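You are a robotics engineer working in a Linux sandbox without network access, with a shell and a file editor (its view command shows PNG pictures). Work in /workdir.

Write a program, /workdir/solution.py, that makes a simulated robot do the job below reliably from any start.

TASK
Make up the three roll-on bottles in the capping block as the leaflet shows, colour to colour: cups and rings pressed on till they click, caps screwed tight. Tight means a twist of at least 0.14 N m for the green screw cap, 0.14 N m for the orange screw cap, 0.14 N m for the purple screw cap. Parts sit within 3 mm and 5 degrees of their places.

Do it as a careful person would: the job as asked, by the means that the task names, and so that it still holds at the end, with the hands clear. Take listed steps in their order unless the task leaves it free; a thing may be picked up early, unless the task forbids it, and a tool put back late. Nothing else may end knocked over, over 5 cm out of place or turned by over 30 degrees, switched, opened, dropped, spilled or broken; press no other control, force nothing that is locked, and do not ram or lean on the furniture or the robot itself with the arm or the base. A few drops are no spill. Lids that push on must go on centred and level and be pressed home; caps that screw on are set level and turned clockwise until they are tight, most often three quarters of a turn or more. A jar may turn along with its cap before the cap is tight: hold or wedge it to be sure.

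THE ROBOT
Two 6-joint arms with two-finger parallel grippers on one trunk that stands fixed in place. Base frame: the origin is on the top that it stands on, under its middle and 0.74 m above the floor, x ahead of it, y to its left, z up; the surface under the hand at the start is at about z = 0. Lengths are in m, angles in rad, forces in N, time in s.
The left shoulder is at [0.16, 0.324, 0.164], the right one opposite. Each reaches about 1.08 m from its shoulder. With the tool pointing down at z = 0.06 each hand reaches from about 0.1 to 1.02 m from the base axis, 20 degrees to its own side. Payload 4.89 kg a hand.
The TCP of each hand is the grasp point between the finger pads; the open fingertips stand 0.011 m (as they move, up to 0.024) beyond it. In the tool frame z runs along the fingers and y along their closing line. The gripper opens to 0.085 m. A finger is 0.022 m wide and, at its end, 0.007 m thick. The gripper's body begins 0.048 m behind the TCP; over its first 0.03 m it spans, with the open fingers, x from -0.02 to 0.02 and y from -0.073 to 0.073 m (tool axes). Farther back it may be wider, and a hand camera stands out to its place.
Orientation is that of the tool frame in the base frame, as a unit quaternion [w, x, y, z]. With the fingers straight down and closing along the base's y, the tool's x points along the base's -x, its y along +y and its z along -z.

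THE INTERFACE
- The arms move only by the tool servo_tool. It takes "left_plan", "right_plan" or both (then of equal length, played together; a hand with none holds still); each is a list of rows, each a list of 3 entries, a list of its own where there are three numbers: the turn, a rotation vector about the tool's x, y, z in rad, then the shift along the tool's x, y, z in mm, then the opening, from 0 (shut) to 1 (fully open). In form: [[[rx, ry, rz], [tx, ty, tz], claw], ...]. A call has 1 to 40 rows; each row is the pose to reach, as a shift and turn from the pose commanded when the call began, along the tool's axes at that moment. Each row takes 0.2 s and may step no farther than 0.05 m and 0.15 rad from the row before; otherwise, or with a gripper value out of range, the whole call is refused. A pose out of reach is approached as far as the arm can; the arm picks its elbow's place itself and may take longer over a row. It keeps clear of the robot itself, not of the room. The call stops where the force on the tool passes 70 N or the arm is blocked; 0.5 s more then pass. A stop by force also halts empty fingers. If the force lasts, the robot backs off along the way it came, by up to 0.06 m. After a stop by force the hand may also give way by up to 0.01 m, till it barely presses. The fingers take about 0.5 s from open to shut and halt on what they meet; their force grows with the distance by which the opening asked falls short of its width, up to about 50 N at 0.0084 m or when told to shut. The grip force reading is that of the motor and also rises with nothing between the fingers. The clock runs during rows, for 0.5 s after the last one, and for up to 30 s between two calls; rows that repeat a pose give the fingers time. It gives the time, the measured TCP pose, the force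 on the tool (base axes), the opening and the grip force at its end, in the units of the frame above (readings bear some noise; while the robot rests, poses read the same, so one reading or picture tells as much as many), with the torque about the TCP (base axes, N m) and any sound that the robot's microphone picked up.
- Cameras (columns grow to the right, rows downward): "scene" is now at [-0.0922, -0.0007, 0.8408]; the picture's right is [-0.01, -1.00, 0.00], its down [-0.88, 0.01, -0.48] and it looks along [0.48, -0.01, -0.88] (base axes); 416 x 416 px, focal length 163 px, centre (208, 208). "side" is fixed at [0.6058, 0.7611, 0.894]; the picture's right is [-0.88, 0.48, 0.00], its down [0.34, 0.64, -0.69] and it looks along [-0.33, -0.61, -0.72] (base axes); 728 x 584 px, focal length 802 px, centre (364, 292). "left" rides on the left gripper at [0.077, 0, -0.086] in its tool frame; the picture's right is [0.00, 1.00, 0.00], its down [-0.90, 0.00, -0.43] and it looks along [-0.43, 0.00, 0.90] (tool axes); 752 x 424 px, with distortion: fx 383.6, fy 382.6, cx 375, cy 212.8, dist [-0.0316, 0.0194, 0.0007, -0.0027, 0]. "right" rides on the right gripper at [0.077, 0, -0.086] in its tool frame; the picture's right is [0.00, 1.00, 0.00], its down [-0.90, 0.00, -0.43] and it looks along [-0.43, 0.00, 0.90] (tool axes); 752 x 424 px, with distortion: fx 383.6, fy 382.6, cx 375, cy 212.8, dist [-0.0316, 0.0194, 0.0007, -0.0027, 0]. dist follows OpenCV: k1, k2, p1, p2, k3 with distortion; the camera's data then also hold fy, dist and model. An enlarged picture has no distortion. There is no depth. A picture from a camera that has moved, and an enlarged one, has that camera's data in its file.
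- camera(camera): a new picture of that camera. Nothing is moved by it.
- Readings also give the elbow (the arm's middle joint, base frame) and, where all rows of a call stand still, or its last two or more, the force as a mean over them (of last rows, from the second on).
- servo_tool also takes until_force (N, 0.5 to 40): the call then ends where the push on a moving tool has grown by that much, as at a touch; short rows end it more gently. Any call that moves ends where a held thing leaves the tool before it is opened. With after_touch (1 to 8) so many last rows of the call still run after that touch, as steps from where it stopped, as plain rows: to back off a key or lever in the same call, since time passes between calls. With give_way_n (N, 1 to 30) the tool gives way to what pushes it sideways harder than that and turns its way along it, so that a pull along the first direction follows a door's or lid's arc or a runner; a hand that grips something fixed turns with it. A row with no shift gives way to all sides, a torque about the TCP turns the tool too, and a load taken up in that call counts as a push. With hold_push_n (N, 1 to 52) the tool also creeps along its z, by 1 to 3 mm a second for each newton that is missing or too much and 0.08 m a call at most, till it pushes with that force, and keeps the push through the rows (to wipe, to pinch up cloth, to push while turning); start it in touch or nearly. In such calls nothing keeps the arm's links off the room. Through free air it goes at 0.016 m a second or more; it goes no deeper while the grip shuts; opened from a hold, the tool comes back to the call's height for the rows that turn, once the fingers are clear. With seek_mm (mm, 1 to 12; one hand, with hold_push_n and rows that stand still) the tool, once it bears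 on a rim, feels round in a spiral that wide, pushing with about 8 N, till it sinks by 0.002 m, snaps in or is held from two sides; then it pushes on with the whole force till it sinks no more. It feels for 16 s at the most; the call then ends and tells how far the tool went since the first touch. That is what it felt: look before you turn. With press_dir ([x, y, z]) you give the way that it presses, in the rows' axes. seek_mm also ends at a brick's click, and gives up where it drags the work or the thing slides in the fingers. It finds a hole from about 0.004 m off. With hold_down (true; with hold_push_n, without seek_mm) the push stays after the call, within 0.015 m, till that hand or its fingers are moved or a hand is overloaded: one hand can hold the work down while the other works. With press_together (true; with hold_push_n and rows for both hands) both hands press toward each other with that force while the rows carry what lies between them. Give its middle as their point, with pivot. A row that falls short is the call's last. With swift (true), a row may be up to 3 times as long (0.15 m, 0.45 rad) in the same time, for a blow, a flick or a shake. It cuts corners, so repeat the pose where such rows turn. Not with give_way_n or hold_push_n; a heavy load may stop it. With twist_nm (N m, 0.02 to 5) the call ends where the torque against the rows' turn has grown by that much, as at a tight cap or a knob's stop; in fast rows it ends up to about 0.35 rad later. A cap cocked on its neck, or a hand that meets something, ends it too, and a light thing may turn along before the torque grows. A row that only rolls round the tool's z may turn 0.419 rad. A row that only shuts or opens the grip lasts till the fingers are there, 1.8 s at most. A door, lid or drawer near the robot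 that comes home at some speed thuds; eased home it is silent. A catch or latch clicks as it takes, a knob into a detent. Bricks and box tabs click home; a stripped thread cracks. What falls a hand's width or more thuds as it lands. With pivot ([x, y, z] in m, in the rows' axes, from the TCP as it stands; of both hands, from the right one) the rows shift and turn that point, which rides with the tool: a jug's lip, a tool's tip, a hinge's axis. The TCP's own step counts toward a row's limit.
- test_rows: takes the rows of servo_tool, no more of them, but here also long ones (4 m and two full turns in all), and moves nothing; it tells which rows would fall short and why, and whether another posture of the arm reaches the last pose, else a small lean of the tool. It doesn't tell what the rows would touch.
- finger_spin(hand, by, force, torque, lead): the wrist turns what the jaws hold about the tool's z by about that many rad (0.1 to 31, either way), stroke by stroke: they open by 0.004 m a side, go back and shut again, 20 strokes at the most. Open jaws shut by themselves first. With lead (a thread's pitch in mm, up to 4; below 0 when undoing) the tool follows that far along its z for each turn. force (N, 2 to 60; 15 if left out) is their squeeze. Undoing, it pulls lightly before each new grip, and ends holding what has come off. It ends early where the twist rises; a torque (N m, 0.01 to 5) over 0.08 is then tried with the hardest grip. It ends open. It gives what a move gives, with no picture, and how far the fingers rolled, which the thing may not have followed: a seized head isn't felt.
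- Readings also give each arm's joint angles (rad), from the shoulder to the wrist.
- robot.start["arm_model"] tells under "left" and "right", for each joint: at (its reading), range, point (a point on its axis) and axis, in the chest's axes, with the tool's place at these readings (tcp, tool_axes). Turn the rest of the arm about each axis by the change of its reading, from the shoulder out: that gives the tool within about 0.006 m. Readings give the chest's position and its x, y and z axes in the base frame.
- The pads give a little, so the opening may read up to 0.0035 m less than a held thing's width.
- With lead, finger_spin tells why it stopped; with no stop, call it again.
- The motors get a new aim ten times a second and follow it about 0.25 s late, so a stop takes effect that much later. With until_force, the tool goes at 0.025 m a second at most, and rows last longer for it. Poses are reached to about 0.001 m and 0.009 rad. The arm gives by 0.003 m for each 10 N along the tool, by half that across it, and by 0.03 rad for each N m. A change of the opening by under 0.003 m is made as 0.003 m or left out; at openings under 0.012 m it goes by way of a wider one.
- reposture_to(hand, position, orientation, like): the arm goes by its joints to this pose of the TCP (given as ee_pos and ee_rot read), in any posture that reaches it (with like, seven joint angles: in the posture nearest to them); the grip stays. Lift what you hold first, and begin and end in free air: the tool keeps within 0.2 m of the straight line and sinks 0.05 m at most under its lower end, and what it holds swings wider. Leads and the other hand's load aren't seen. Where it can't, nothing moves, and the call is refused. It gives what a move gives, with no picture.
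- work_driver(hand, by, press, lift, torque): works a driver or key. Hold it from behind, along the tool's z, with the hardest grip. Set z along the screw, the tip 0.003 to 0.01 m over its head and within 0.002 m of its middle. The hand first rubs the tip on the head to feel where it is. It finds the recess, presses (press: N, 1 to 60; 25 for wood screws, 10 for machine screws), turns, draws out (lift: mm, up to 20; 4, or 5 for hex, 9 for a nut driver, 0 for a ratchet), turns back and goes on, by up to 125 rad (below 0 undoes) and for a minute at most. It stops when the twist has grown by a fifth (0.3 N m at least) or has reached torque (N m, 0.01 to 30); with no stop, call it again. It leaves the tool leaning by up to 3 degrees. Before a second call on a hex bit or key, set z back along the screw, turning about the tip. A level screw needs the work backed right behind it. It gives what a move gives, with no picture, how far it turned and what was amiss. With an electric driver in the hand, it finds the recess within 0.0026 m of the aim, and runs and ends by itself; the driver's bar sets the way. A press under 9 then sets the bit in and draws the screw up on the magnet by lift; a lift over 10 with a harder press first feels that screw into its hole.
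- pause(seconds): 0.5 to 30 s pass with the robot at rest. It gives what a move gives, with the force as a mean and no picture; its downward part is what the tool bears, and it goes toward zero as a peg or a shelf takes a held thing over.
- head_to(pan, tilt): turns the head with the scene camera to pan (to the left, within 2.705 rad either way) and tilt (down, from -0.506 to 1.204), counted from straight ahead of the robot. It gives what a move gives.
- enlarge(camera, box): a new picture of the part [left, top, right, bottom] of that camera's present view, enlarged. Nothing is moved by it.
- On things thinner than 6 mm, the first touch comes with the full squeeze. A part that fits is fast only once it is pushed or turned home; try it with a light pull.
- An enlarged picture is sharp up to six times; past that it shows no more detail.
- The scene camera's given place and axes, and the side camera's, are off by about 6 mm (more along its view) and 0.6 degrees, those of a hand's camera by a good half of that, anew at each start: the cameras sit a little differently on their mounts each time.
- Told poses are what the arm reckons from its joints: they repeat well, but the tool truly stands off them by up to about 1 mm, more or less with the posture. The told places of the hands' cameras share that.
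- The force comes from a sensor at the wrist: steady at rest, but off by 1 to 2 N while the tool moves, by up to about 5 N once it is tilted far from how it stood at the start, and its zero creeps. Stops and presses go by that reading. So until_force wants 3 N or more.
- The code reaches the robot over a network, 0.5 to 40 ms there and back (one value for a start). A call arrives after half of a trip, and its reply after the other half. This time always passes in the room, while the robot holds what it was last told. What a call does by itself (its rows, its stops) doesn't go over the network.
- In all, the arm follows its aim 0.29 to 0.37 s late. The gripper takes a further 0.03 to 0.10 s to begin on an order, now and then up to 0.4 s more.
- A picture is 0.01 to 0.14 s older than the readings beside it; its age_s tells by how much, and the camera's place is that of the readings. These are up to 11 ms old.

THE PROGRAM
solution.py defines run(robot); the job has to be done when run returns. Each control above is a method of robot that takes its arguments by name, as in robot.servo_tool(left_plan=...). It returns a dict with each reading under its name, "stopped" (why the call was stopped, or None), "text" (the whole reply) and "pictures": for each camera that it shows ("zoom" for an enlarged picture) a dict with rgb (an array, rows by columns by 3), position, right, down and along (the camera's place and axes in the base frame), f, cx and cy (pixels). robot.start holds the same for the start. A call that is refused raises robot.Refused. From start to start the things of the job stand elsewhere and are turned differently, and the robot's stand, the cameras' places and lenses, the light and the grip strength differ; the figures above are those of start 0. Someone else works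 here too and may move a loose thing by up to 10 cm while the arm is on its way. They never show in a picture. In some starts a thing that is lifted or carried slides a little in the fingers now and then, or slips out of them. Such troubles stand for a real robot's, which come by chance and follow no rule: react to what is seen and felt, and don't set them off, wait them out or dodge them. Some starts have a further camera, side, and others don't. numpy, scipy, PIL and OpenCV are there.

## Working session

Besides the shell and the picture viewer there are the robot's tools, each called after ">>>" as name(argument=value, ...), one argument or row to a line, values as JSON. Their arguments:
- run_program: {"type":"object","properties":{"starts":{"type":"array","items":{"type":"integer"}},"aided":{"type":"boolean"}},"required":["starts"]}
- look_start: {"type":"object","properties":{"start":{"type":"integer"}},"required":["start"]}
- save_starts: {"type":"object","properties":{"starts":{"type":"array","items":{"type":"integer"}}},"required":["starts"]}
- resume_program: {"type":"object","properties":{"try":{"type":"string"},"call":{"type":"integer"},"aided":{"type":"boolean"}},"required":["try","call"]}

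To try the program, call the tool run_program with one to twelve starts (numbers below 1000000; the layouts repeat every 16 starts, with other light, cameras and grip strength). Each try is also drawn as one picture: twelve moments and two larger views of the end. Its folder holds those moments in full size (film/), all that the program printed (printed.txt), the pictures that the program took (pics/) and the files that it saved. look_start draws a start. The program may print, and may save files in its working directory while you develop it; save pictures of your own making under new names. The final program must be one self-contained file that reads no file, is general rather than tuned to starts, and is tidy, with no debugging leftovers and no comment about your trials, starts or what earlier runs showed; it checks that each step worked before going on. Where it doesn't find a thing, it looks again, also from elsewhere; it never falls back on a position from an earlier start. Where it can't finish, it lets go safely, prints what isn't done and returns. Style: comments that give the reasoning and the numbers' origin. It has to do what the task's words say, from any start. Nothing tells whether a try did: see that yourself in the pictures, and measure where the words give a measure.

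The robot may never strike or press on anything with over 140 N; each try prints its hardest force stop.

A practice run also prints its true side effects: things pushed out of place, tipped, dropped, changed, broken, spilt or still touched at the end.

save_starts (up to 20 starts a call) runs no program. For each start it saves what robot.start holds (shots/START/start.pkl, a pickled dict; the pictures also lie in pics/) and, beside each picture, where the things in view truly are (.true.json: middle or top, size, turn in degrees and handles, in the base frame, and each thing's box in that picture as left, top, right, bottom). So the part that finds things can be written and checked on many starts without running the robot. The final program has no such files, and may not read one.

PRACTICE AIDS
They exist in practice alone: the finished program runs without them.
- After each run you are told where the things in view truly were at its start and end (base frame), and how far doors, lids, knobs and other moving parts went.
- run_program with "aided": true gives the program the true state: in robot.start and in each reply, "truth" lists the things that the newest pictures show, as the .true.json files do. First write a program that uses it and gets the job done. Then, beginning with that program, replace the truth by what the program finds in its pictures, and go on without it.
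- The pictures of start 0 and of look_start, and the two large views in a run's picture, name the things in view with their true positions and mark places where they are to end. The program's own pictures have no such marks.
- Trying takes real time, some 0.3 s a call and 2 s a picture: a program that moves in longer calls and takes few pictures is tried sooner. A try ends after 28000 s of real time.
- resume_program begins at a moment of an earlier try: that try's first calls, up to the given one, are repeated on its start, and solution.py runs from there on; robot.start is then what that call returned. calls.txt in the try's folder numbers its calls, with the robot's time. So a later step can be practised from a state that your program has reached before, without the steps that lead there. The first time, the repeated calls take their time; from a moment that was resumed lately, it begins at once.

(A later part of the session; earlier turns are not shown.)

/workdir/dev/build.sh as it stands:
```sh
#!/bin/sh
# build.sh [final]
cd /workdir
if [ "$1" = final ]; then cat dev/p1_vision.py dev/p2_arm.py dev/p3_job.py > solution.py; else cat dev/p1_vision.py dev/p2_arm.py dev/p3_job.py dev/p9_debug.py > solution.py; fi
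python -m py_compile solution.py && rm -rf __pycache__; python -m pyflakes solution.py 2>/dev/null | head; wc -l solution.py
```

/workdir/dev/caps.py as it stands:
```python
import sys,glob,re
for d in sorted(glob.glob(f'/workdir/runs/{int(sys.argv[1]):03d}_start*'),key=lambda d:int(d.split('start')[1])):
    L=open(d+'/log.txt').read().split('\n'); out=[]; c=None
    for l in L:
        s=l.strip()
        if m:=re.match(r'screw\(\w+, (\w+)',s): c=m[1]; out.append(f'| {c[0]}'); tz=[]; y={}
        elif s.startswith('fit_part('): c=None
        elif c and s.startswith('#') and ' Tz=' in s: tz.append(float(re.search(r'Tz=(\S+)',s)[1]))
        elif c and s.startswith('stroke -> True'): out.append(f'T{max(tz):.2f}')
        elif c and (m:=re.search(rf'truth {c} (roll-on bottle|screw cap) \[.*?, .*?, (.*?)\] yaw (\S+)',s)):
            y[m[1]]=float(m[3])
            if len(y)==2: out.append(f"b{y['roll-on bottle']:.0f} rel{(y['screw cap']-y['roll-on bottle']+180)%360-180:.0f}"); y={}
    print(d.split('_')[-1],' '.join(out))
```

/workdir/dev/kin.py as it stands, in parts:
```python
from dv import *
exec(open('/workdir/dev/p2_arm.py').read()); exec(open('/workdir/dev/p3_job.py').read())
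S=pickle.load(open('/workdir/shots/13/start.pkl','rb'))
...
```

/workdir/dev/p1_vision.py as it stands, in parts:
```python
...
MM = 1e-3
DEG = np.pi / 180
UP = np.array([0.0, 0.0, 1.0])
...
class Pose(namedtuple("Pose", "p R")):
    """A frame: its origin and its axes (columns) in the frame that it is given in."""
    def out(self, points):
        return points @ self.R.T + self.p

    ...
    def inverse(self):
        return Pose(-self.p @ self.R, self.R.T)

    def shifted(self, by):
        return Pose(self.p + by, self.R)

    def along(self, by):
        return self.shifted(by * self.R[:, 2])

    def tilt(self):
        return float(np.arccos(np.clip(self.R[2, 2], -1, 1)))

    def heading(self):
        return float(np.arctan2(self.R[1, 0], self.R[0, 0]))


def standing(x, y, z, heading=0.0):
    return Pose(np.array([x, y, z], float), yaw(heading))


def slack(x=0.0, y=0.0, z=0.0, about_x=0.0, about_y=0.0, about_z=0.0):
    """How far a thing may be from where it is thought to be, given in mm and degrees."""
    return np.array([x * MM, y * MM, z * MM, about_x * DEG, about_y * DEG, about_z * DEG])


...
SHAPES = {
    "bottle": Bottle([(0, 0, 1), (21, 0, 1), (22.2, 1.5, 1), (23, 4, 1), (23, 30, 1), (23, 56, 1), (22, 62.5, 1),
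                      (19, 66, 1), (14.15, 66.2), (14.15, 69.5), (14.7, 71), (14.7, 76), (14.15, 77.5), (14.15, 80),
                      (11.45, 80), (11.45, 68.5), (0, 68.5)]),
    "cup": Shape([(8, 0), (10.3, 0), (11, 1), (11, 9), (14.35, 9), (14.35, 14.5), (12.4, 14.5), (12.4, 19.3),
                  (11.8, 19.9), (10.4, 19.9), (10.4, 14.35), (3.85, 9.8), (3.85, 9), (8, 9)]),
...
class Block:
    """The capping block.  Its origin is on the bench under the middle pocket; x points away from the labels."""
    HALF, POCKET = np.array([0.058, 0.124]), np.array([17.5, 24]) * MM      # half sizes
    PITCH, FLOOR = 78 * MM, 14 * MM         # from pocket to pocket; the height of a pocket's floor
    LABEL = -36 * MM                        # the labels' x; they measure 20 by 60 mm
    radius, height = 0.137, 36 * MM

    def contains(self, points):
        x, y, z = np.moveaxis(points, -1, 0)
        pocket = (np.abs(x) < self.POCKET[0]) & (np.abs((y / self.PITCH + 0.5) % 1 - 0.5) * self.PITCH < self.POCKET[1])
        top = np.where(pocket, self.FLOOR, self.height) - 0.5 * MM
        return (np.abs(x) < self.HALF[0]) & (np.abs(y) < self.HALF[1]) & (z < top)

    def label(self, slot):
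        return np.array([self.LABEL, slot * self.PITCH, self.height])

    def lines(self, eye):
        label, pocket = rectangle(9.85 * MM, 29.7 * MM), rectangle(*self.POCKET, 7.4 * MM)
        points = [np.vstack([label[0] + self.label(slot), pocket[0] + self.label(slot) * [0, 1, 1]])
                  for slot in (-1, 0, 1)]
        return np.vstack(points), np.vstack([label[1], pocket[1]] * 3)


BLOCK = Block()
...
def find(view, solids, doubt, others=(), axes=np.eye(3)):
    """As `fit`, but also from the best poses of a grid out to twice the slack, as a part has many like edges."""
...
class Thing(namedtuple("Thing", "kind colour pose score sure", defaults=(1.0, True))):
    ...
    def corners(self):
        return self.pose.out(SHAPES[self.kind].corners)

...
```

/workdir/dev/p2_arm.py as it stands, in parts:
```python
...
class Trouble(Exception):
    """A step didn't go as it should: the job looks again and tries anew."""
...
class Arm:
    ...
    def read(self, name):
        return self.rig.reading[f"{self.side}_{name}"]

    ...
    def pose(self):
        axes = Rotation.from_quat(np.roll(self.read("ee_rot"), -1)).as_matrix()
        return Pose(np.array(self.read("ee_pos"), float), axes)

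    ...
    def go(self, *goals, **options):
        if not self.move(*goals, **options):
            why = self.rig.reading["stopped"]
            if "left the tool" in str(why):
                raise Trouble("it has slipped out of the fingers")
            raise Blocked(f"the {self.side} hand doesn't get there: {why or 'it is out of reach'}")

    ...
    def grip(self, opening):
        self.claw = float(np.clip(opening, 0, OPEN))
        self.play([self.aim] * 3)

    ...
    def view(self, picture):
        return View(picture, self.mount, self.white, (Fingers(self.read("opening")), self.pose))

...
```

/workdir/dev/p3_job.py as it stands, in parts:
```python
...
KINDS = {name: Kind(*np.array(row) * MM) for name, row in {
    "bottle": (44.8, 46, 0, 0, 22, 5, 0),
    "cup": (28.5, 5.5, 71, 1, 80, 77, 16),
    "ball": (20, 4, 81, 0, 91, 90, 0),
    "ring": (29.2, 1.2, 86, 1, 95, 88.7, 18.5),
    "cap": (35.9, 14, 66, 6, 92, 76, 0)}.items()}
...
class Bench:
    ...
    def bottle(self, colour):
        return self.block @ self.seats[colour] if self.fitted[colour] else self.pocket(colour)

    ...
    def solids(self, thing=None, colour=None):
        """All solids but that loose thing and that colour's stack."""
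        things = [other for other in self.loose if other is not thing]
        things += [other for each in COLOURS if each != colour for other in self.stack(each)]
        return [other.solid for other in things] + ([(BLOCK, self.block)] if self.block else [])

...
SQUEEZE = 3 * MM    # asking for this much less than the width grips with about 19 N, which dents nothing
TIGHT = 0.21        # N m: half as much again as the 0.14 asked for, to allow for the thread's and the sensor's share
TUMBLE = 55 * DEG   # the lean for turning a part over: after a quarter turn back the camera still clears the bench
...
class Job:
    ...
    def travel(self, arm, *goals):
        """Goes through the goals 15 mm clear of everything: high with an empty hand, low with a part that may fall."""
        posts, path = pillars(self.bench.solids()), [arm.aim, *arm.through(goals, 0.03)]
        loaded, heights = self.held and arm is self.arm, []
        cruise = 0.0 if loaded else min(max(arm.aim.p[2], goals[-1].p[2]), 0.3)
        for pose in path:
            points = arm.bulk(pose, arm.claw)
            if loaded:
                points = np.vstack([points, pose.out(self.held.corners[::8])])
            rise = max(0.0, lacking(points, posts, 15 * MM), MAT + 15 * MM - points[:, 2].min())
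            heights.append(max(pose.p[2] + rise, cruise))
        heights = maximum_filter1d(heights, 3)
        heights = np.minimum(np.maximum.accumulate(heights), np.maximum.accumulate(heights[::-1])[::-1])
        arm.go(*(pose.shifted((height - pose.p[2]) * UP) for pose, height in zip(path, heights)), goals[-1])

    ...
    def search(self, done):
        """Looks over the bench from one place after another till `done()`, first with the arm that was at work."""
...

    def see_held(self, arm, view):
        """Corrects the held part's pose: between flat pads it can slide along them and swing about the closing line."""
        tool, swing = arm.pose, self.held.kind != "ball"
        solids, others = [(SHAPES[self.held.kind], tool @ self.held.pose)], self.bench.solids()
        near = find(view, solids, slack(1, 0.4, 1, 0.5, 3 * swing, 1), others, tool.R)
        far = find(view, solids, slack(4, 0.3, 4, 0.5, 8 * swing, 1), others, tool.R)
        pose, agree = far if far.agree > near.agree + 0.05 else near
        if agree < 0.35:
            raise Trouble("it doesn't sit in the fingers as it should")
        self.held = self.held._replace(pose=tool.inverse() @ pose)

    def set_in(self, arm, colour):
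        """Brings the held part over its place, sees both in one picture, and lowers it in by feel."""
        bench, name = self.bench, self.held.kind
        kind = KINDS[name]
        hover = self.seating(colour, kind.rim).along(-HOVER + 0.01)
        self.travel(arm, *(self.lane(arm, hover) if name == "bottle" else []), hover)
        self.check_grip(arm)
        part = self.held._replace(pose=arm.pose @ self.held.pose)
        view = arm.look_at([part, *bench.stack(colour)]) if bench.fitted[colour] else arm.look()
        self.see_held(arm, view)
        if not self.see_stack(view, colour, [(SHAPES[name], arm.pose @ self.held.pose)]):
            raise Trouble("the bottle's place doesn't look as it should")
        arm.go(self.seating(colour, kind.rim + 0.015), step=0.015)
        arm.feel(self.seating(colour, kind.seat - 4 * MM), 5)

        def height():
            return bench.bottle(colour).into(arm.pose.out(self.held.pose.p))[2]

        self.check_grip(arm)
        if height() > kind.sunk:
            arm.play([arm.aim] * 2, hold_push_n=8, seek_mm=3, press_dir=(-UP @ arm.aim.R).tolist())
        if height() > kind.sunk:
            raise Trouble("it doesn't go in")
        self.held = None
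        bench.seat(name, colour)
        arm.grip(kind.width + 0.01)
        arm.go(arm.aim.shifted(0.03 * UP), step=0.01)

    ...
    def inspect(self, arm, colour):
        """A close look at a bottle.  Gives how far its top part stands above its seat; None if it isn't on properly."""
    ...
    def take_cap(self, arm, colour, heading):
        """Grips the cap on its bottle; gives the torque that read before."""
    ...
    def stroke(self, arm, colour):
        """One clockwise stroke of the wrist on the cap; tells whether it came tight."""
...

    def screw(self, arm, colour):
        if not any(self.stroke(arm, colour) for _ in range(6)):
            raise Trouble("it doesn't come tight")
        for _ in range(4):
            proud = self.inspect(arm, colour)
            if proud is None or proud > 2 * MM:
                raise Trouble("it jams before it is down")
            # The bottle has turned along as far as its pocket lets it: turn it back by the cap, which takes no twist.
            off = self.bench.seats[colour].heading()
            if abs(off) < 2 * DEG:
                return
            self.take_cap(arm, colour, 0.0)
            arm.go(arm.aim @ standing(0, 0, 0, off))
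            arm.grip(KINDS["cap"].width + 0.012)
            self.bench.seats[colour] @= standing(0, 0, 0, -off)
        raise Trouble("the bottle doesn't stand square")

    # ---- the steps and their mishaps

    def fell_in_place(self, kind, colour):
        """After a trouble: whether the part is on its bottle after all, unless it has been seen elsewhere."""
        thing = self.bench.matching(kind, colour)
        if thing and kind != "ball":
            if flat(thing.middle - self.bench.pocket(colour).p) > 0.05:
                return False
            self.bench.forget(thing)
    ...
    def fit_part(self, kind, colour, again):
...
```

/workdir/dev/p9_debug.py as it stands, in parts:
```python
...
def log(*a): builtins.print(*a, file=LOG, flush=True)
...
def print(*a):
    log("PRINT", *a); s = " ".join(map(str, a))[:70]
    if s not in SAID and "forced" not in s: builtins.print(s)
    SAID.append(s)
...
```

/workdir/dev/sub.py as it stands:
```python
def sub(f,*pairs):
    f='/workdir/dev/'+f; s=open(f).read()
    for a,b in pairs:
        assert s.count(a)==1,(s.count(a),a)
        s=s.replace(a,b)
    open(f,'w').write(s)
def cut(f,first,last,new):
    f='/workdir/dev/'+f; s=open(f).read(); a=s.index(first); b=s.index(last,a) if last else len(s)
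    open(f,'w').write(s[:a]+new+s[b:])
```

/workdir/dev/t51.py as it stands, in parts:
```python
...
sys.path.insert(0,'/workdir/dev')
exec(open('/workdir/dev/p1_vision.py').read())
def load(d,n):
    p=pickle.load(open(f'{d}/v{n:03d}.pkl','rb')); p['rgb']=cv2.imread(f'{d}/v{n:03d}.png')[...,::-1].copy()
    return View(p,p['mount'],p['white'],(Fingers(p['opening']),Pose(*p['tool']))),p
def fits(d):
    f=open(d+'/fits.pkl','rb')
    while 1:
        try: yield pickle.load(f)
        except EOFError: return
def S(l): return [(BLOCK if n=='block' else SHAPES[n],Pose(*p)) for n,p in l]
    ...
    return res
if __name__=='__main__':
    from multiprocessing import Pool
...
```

```bash
cd /workdir && python - <<'E'
import sys; sys.path.insert(0,'dev')
from sub import *
cut('p3_job.py','    def screw(self','    # ---- the steps and','''    def screw(self, arm, colour):
        """Screws the cap tight, which takes the bottle along as far as its pocket lets it, and squares the bottle."""
        if not any(self.stroke(arm, colour) for _ in range(6)):
            raise Trouble("it doesn't come tight")
        seats, expected = self.bench.seats, -BLOCK.PLAY
        for _ in range(4):
            seats[colour] = standing(*seats[colour].p, expected)
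            proud = self.inspect(arm, colour)
            if proud is None or proud > 2 * MM:
                raise Trouble("it jams before it is down")
            off, expected = seats[colour].heading(), 0.0
            if abs(off) < 2 * DEG:
                return
            # Within its play the bottle turns freely, so turning it back by the cap doesn't loosen that.
            self.take_cap(arm, colour, 0.0)
            arm.go(arm.aim @ standing(0, 0, 0, off))
            arm.grip(KINDS["cap"].width + 0.012)
        raise Trouble("the bottle doesn't stand square")

''')
sub('p1_vision.py',('''    radius, height = 0.137, 36 * MM
''','''    PLAY = 10 * DEG                         # how far a bottle can turn in its pocket, either way
    radius, height = 0.137, 36 * MM
'''))
E
cat > dev/t52.py <<'E'
import sys,glob,re,numpy as np
N={'bottle':'roll-on bottle','cup':'ball cup','ball':'roller ball','ring':'snap ring','cap':'screw cap'}
rows=[]
for run in sys.argv[1:]:
  for d in sorted(glob.glob(f'/workdir/runs/{int(run):03d}_start*')):
    L=[l.strip() for l in open(d+'/log.txt')]
    for i,s in enumerate(L):
        if s.startswith('see_held(') and i+2<len(L):
            m=[re.search(r"view(\d+) \['(\w+)'\] -> fit\(\[(.*?)\].*lean=\[(.*?)\] agree=([\d.]+)\) moved \[(.*?)\]",L[i+k]) for k in (1,2)]
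            if not all(m): continue
            f=lambda x:np.array(x.split(),float)
            rows.append((d.split('/')[-1],m[0][1],m[0][2],float(m[0][5]),float(m[1][5]),f(m[0][6]),f(m[1][6]),f(m[0][4]),f(m[1][4])))
print(len(rows))
for k in N:
    r=[x for x in rows if x[2]==k]; print(k,len(r),'near agree',np.percentile([x[3] for x in r],[0,5,50]).round(2),'moved',np.percentile([np.linalg.norm(x[5]) for x in r],[50,95,100]).round(1))
for r in rows:
    if np.linalg.norm(r[5]-r[6])>1.2 or np.linalg.norm(r[5])>2.5: print(*r)
E
python dev/t52.py 20 21 23 24 | head -50
```

```text
347
bottle 73 near agree [0.2  0.51 0.63] moved [0.9 1.9 3.9]
cup 70 near agree [0.47 0.5  0.55] moved [0.6 1.  3.6]
ball 70 near agree [0.77 0.86 0.92] moved [1.1 2.1 2.6]
ring 68 near agree [0.65 0.74 0.85] moved [0.6 1.1 1.6]
cap 66 near agree [0.34 0.79 0.87] moved [0.6 1.4 3.4]
020_start35 343 cap 0.89 0.9 [-0.   0.1 -0.2] [ 1.7  0.1 -0.3] [ 0.2 -0.8] [ 0.1 -3.8]
020_start38 71 bottle 0.57 0.63 [ 0.9 -0.  -1.1] [ 1.5 -0.1 -2.9] [0.3 0.2] [0.3 0.7]
020_start39 62 bottle 0.62 0.63 [-0.2  0.1 -3.6] [-0.  -0.1 -4. ] [-0.3  0.2] [-0.4  0.3]
020_start39 309 cap 0.92 0.91 [-2.   0.2 -2.7] [-2.   0.2 -2.7] [-0.1  2.9] [-0.1  2.9]
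021_start49 60 bottle 0.63 0.66 [ 0.4  0.3 -1. ] [ 0.8  0.6 -2.4] [-0.4  0.6] [-0.2  1. ]
021_start51 186 bottle 0.55 0.58 [ 1.   0.2 -0.9] [ 1.6  0.5 -2.6] [-0.3  0.2] [-0.2  0.5]
023_start65 135 bottle 0.26 0.27 [2.3 0.  1.7] [-3.5 -0.3  6.4] [ 0.7 -5.5] [ 0.4 -2.3]
023_start65 139 bottle 0.2 0.26 [-0.7  0.  -0.3] [-2.9 -0.2  5. ] [-0.3  0.5] [ 0.5 -2.2]
024_start1 88 bottle 0.63 0.65 [ 0.5 -0.5 -3.8] [ 0.7 -0.6 -4.4] [0.1 0.1] [0.1 0.3]
024_start42 262 cap 0.84 0.85 [3.  0.1 0.8] [3.  0.1 0.3] [-0.1  0.5] [-0.1  1.3]
024_start48 88 cup 0.61 0.6 [ 0.5 -0.6  3.5] [ 0.5 -0.5  3.7] [-0.1 -0.1] [-0.1 -0.1]
024_start48 262 cap 0.34 0.78 [-0.3  0.1 -0.6] [  0.1  -0.1 -12.2] [0.2 3.3] [-0.8 -3.7]
024_start82 54 bottle 0.39 0.62 [-1.5 -0.7 -1.9] [-0.2 -0.1 -6.2] [-0.2 -0.5] [-0.3  0.3]
024_start82 189 ball 0.94 0.94 [1.4 0.2 2.2] [1.3 0.2 2.2] [ 0. -0.] [ 0. -0.]
024_start82 309 cap 0.93 0.92 [ 0.6 -0.2 -0. ] [-0.8 -0.1  0.2] [ 0.2 -0.8] [0.4 1.6]
024_start84 316 cap 0.8 0.83 [ 0.7 -0.1  0.2] [-6.1 -0.1  1.1] [ 0.3 -0.9] [ 0.5 11. ]
```

```bash
cd /workdir && n=$(grep -n "#262 enlarge" runs/024_start48/log.txt | cut -d: -f1); sed -n "$((n-22)),$((n+40))p" runs/024_start48/log.txt | grep -v "truth \(orange\|purple\|roller\|capping\|parts\|green \(ball\|snap\|roll\)\)" | sed -e 's/^ *//' -e 's/  */ /g' | cut -c1-190; python dev/summ.py 24 | grep SEEK
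```

```text
#258 truth green screw cap [0.416, -0.327, 0.03] yaw -88.0 tilt 0 z [0.008, 0.052]
find view258 ['cap'] -> fit([ 416.5 -326.5 8.2] h=0.0 lean=[-0. 0.] agree=0.83) moved [ 0. -0.6 0.6] [0.5s]
measure -> <green cap [ 416.5 -326.5 8.2] h=0.0 lean=[-0. 0.] mid=[ 416.5 -326.5 30.2] tilt=0 s=0.66> [1.6s]
#259 r t=522/655 n=3 [ 417.3 -325.2 47.3] h=60 l=15 j7=-0.99 F=[0.5, -1.2, 1.5] Tz=0.01 op=35.5 g=16.6 
#260 r t=524/657 n=7 [ 417. -325.2 81.2] h=60 l=15 j7=-0.99 F=[-0.4, -0.9, 0.0] Tz=0.04 op=35.3 g=17.2 
set_in(right, green)
#261 r t=528/663 n=18 [360.1 28.9 193.9] h=-0 l=15 j7=0.64 F=[0.5, -0.4, 1.2] Tz=0.04 op=35.3 g=17.2 
#262 enlarge right
#262 truth green screw cap [0.358, 0.029, 0.161] yaw -146.0 tilt 1 z [0.139, 0.183]
see_held(right, view262)
find view262 ['cap'] -> fit([358.3 29. 154.2] h=-59.9 lean=[0.2 3.3] agree=0.34) moved [-0.3 0.1 -0.6] [0.3s]
find view262 ['cap'] -> fit([358.7 28.8 142.6] h=-60.5 lean=[-0.8 -3.7] agree=0.78) moved [ 0.1 -0.1 -12.2] [0.4s]
see_stack(view262, green, [[cap, [358.7 28.8 142.6] h=-60.5 lean=[-0.8 -3.7]]])
find view262 ['bottle', 'cup', 'ball', 'ring'] -> fit([345.9 28.9 14.2] h=0.2 lean=[0. 0.] agree=0.71) moved [ 0.6 0.4 -0. ] [1.8s]
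see_stack -> True [1.8s]
#263 r t=532/670 n=4 [350.3 28.5 172.1] h=-0 l=19 j7=0.62 F=[0.3, -0.6, 1.8] Tz=0.06 op=35.3 g=17.2 
#264 r t=537/677 n=25 [350.5 28.4 140.9] h=-0 l=19 j7=0.62 F=[0.1, -0.6, 2.0] Tz=0.05 op=35.3 g=17.4 {'until_force': 5} {'stopped': "stopped in row 18 (right hand): the force on the tool cha
#265 r t=538/679 n=3 [350.5 28.4 140.9] h=-0 l=19 j7=0.62 F=[0.3, -0.7, 1.3] Tz=0.04 op=46.1 g=0.0 
#266 r t=540/680 n=6 [350.4 28.1 170.4] h=-0 l=19 j7=0.62 F=[0.5, 0.0, 0.2] Tz=0.06 op=46.1 g=0.1 
in_place(right, cap, green)
inspect(right, green)
#267 r t=542/681 n=7 [346. 28.5 176.3] h=0 l=0 j7=0.75 F=[1.3, -0.9, -0.3] Tz=0.02 op=46.1 g=0.1 
#268 enlarge right
#268 truth green screw cap [0.344, 0.029, 0.108] yaw -146.0 tilt 0 z [0.086, 0.13]
ring purpl h90/15 m.79 m.76 H.81[0.2,0.2,-1.] H.82[0.2,0.2,-1.] S.71 uf5@130.2 SEEK@124.7 S.70 S.82 uf36@134.9 snap
cap orange h75/35 m.87 m.93 H.95[1.3,0.4,-0.3] H.94[2.2,0.3,-0.3] S.76 uf5@147.6 SEEK@123.2 S.78 S.90 tw tw tw S.52 S.82 S.75 S.83 S.76 S.86
ring green h75/40 m.78 m.82 H.80[-0.6,0.2,-0.] H.80[-0.6,0.2,-0.] S.70 uf5@130.1 SEEK@126.6 S.68 S.73 uf36@135.1 snap
```

View /workdir/runs/024_start48/v262.png

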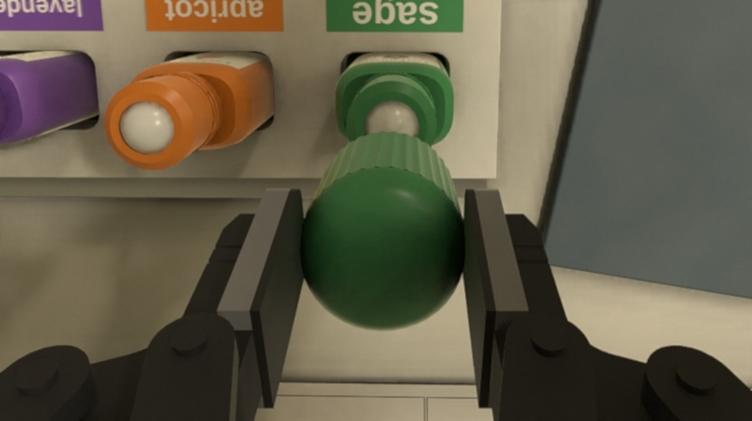

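```bash
cd /workdir && cat > dev/t53.py <<'E'
import sys,glob,re,pickle,time
src=open('/workdir/dev/t51.py').read(); exec(src[:src.index('def job')])
N={'bottle':'roll-on bottle','cup':'ball cup','ball':'roller ball','ring':'snap ring','cap':'screw cap'}
AGREE=attrgetter('agree')
def new(view,shape,pose,others,R,swing):
    def seen(pose,slide,swings): return find(view,[(shape,pose)],slack(slide,0.4 if slide<2 else .3,slide,0.5,swings*swing,1),others,R)
    near=seen(pose,1,3)
    far=max((seen(pose.shifted(-drop*UP),4,8) for drop in (0,0.014)),key=AGREE)
    far=seen(far.pose,2,4)
    return near,far
def job(d):
    res=[]
    for f in fits(d):
        if abs(f['doubt'][0]-1e-3)>1e-9 or abs(f['doubt'][1]-.4e-3)>1e-9: continue
        v,p=load(d,f['n']); k=f['solids'][0][0]; prior=Pose(*f['prior']); sh=SHAPES[k]
        tb=[t for t in p['truth'] if N[k] in t['name'] and np.linalg.norm(np.array(t['centre'])-prior.along(sh.height/2).p)<.03]
        if not tb: continue
        t=time.time(); near,far=new(v,sh,prior,S(f['others']),f['axes'],k!='ball')
        c=np.array(tb[0]['centre'])
        e=lambda q:(q.along(sh.height/2).p-c)/MM
        res.append(dict(d=d.split('/')[-1],n=f['n'],k=k,prior=e(prior),near=e(near.pose),far=e(far.pose),an=near.agree,af=far.agree,tn=near.pose.tilt()/DEG,tf=far.pose.tilt()/DEG,tt=tb[0]['tilt'],t=time.time()-t))
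    return res
if __name__=='__main__':
    from multiprocessing import Pool
    R=sum(Pool(2).map(job,sorted(sum((glob.glob(f'/workdir/runs/{int(r):03d}_start*') for r in sys.argv[1:]),[]))),[])
    pickle.dump(R,open('/tmp/held.pkl','wb')); np.set_printoptions(precision=1,suppress=True)
    print(len(R),'time',np.mean([r['t'] for r in R]))
    for r in R:
        if max(np.linalg.norm(r[q]) for q in ('prior','near','far'))>3 or np.linalg.norm(r['near']-r['far'])>2: print(r['d'][1:],r['n'],r['k'],r['prior'],'near',r['near'],f"{r['an']:.2f} t{r['tn']:.0f}",'far',r['far'],f"{r['af']:.2f} t{r['tf']:.0f}",'true',r['tt'])
E
OMP_NUM_THREADS=1 OPENBLAS_NUM_THREADS=1 timeout 570 python dev/t53.py 20 23 24
```

```text
315 time 1.107261043881613
20_start38 54 bottle [-0.3  0.6 -0.8] near [-0.3  0.4 -1.4] 0.61 t0 far [ 0.6  0.2 -3. ] 0.64 t1 true 0
20_start38 71 bottle [-1.   0.5 -0.7] near [-0.1  0.3 -1.8] 0.57 t0 far [ 0.8  0.2 -3.6] 0.63 t1 true 0
20_start39 62 bottle [0.1 0.6 3. ] near [ 0.2  0.6 -0.6] 0.62 t0 far [ 0.4  0.5 -1. ] 0.64 t1 true 1
23_start65 135 bottle [ 0.6 -2.6  1. ] near [-0.9 -3.1  2.5] 0.26 t6 far [-4.6 -3.2  7.5] 0.27 t3 true 13
23_start65 139 bottle [ 0.7 -2.6  0.6] near [ 0.4 -2.4  0.3] 0.20 t1 far [-3.8 -3.2  5.6] 0.26 t2 true 13
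24_start1 88 bottle [0.1 0.6 3.3] near [ 0.5  0.1 -0.5] 0.63 t0 far [ 0.9 -0.2 -1.3] 0.65 t0 true 0
24_start42 262 cap [-3.2 -0.3 -0.3] near [-0.  -0.3  0.5] 0.84 t1 far [ 0.4 -0.3  0. ] 0.85 t1 true 3
24_start48 88 cup [-0.6 -0.1 -3.4] near [-0.1 -0.7  0.2] 0.61 t0 far [-0.2 -0.7  0.3] 0.61 t0 true 0
24_start48 262 cap [ 0.6 -0.1 15.8] near [ 1.6 -0.1 15.2] 0.34 t3 far [ 0.9 -0.   0.3] 0.93 t1 true 1
24_start82 54 bottle [ 0.1 -0.4  5.5] near [-1.7 -1.   3.6] 0.39 t1 far [ 0.2 -0.3 -0.6] 0.62 t0 true 0
24_start82 189 ball [-1.8 -0.3 -2.6] near [-0.4 -0.1 -0.4] 0.94 t0 far [-0.5 -0.1 -0.4] 0.94 t0 true 4
24_start84 54 bottle [-0.7 -0.1  0.3] near [ 0.1 -0.8 -0.1] 0.52 t0 far [ 1.1 -0.9 -2.2] 0.53 t0 true 0
```

```bash
cd /workdir && python - <<'E'
import sys; sys.path.insert(0,'dev')
from sub import *
cut('p3_job.py','    def see_held(self','    def set_in(self','''    def see_held(self, arm, view):
        """Corrects the held part's pose: between flat pads it can slide along them and swing about the closing line."""
        tool, shape, others = arm.pose, SHAPES[self.held.kind], self.bench.solids()

        def seen(pose, slide):
            swing = 0 if self.held.kind == "ball" else max(2 * slide, 3)
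            return find(view, [(shape, pose)], slack(slide, 0.4, slide, 0.5, swing, 1), others, tool.R)

        gripped = tool @ self.held.pose
        near = seen(gripped, 1)
        far = seen(max(seen(gripped, 4), seen(gripped.shifted(-SLIDE * UP), 4), key=attrgetter("agree")).pose, 2)
        pose, agree = far if far.agree > near.agree + 0.05 else near
        if agree < 0.35:
            raise Trouble("it doesn't sit in the fingers as it should")
        self.held = self.held._replace(pose=tool.inverse() @ pose)

''')
sub('p3_job.py',
('''TIGHT = 0.21 ''','''SLIDE = 14 * MM     # allowed for a part sliding down in the fingers: a third of the pads' length
TIGHT = 0.21 '''),
('pose.out(self.held.corners[::8])])\n            rise','pose.out(self.held.corners[::8]) - SLIDE * UP])\n            rise'))
E
cat > dev/moves.py <<'E'
import sys,glob,re,numpy as np
for run in sys.argv[1:]:
  for d in sorted(glob.glob(f'/workdir/runs/{int(run):03d}_start*')):
    last={}; forced=False; cur=''
    for l in open(d+'/log.txt'):
        s=l.strip()
        if s.startswith('fit_part('): cur=s
        if m:=re.match(r'#(\d+) +truth (.*?) \[(.*?)\] yaw (\S+) tilt (\S+)',s):
            p=np.array(m[3].split(','),float)*1000; n=m[2]
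            if 'ball' in n and 'cup' not in n or 'board' in n: continue
            if n in last and 5<np.linalg.norm(p[:2]-last[n][0][:2]) and abs(p[2]-last[n][0][2])<9 and p[2]<50 and float(m[5])<5: print(d.split('/')[-1],m[1],n,last[n][0],'->',p,'yaw',last[n][1],m[4],cur)
            last[n]=p,m[4]
E
python dev/moves.py 15 16 18 20 24 | cut -c1-170; grep -h "PRINT" runs/01[568]*/log.txt runs/02[04]*/log.txt | grep -v ": done" | sed 's/PRINT [a-z]* //' | sort | uniq -c | sort -rn | head -20
```

```text
015_start0 87 purple ball cup [336. 250.  18.] -> [264. 222.  18.] yaw -100.0 -101.0 fit_part(cup, purple)
018_start8 107 orange ball cup [294. 327.  18.] -> [314. 233.  18.] yaw -81.0 -79.0 fit_part(cup, orange)
020_start35 104 orange ball cup [328. 407.  18.] -> [386. 380.  18.] yaw -90.0 -84.0 fit_part(cup, orange)
020_start41 59 orange roll-on bottle [412. 213.  48.] -> [390. 125.  40.] yaw -87.0 -87.0 fit_part(bottle, orange)
020_start41 378 purple screw cap [ 423. -265.   30.] -> [ 363. -289.   30.] yaw -94.0 -96.0 fit_part(cap, purple)
020_start42 76 green roll-on bottle [442. 172.  48.] -> [436. 160.  48.] yaw -85.0 -86.0 fit_part(bottle, green)
024_start67 63 green roll-on bottle [413. 321.  48.] -> [441. 107.  40.] yaw -82.0 -90.0 fit_part(bottle, green)
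024_start7 79 purple roll-on bottle [447. 376.  48.] -> [448. 371.  48.] yaw -85.0 -85.0 fit_part(bottle, purple)
024_start84 107 orange ball cup [339. 367.  18.] -> [290. 353.  18.] yaw -95.0 -96.0 fit_part(cup, orange)
      8 bottle: it isn't to be seen
      5 bottle: it doesn't go in
      4 bottle: the left hand was stopped on its way
      4 bottle: it has slipped out of the fingers
      3 cup: it isn't where it was
      3 cap: it doesn't come tight
      3 PRINT Not done: it doesn't come tight
      2 ring: the right hand was stopped on its way
      1 cup: it has been moved
      1 cap: it has been moved
      1 bottle: it has been moved
      1 PRINT Not done: the right hand was stopped on its way
      1 PRINT Not done: the left hand was stopped on its way
      1 PRINT Not done: the block isn't to be seen
      1 PRINT Not done: still held
```

```bash
cd /workdir && sh dev/build.sh && cp solution.py keep/v025.py
```

```text
1729 solution.py
```

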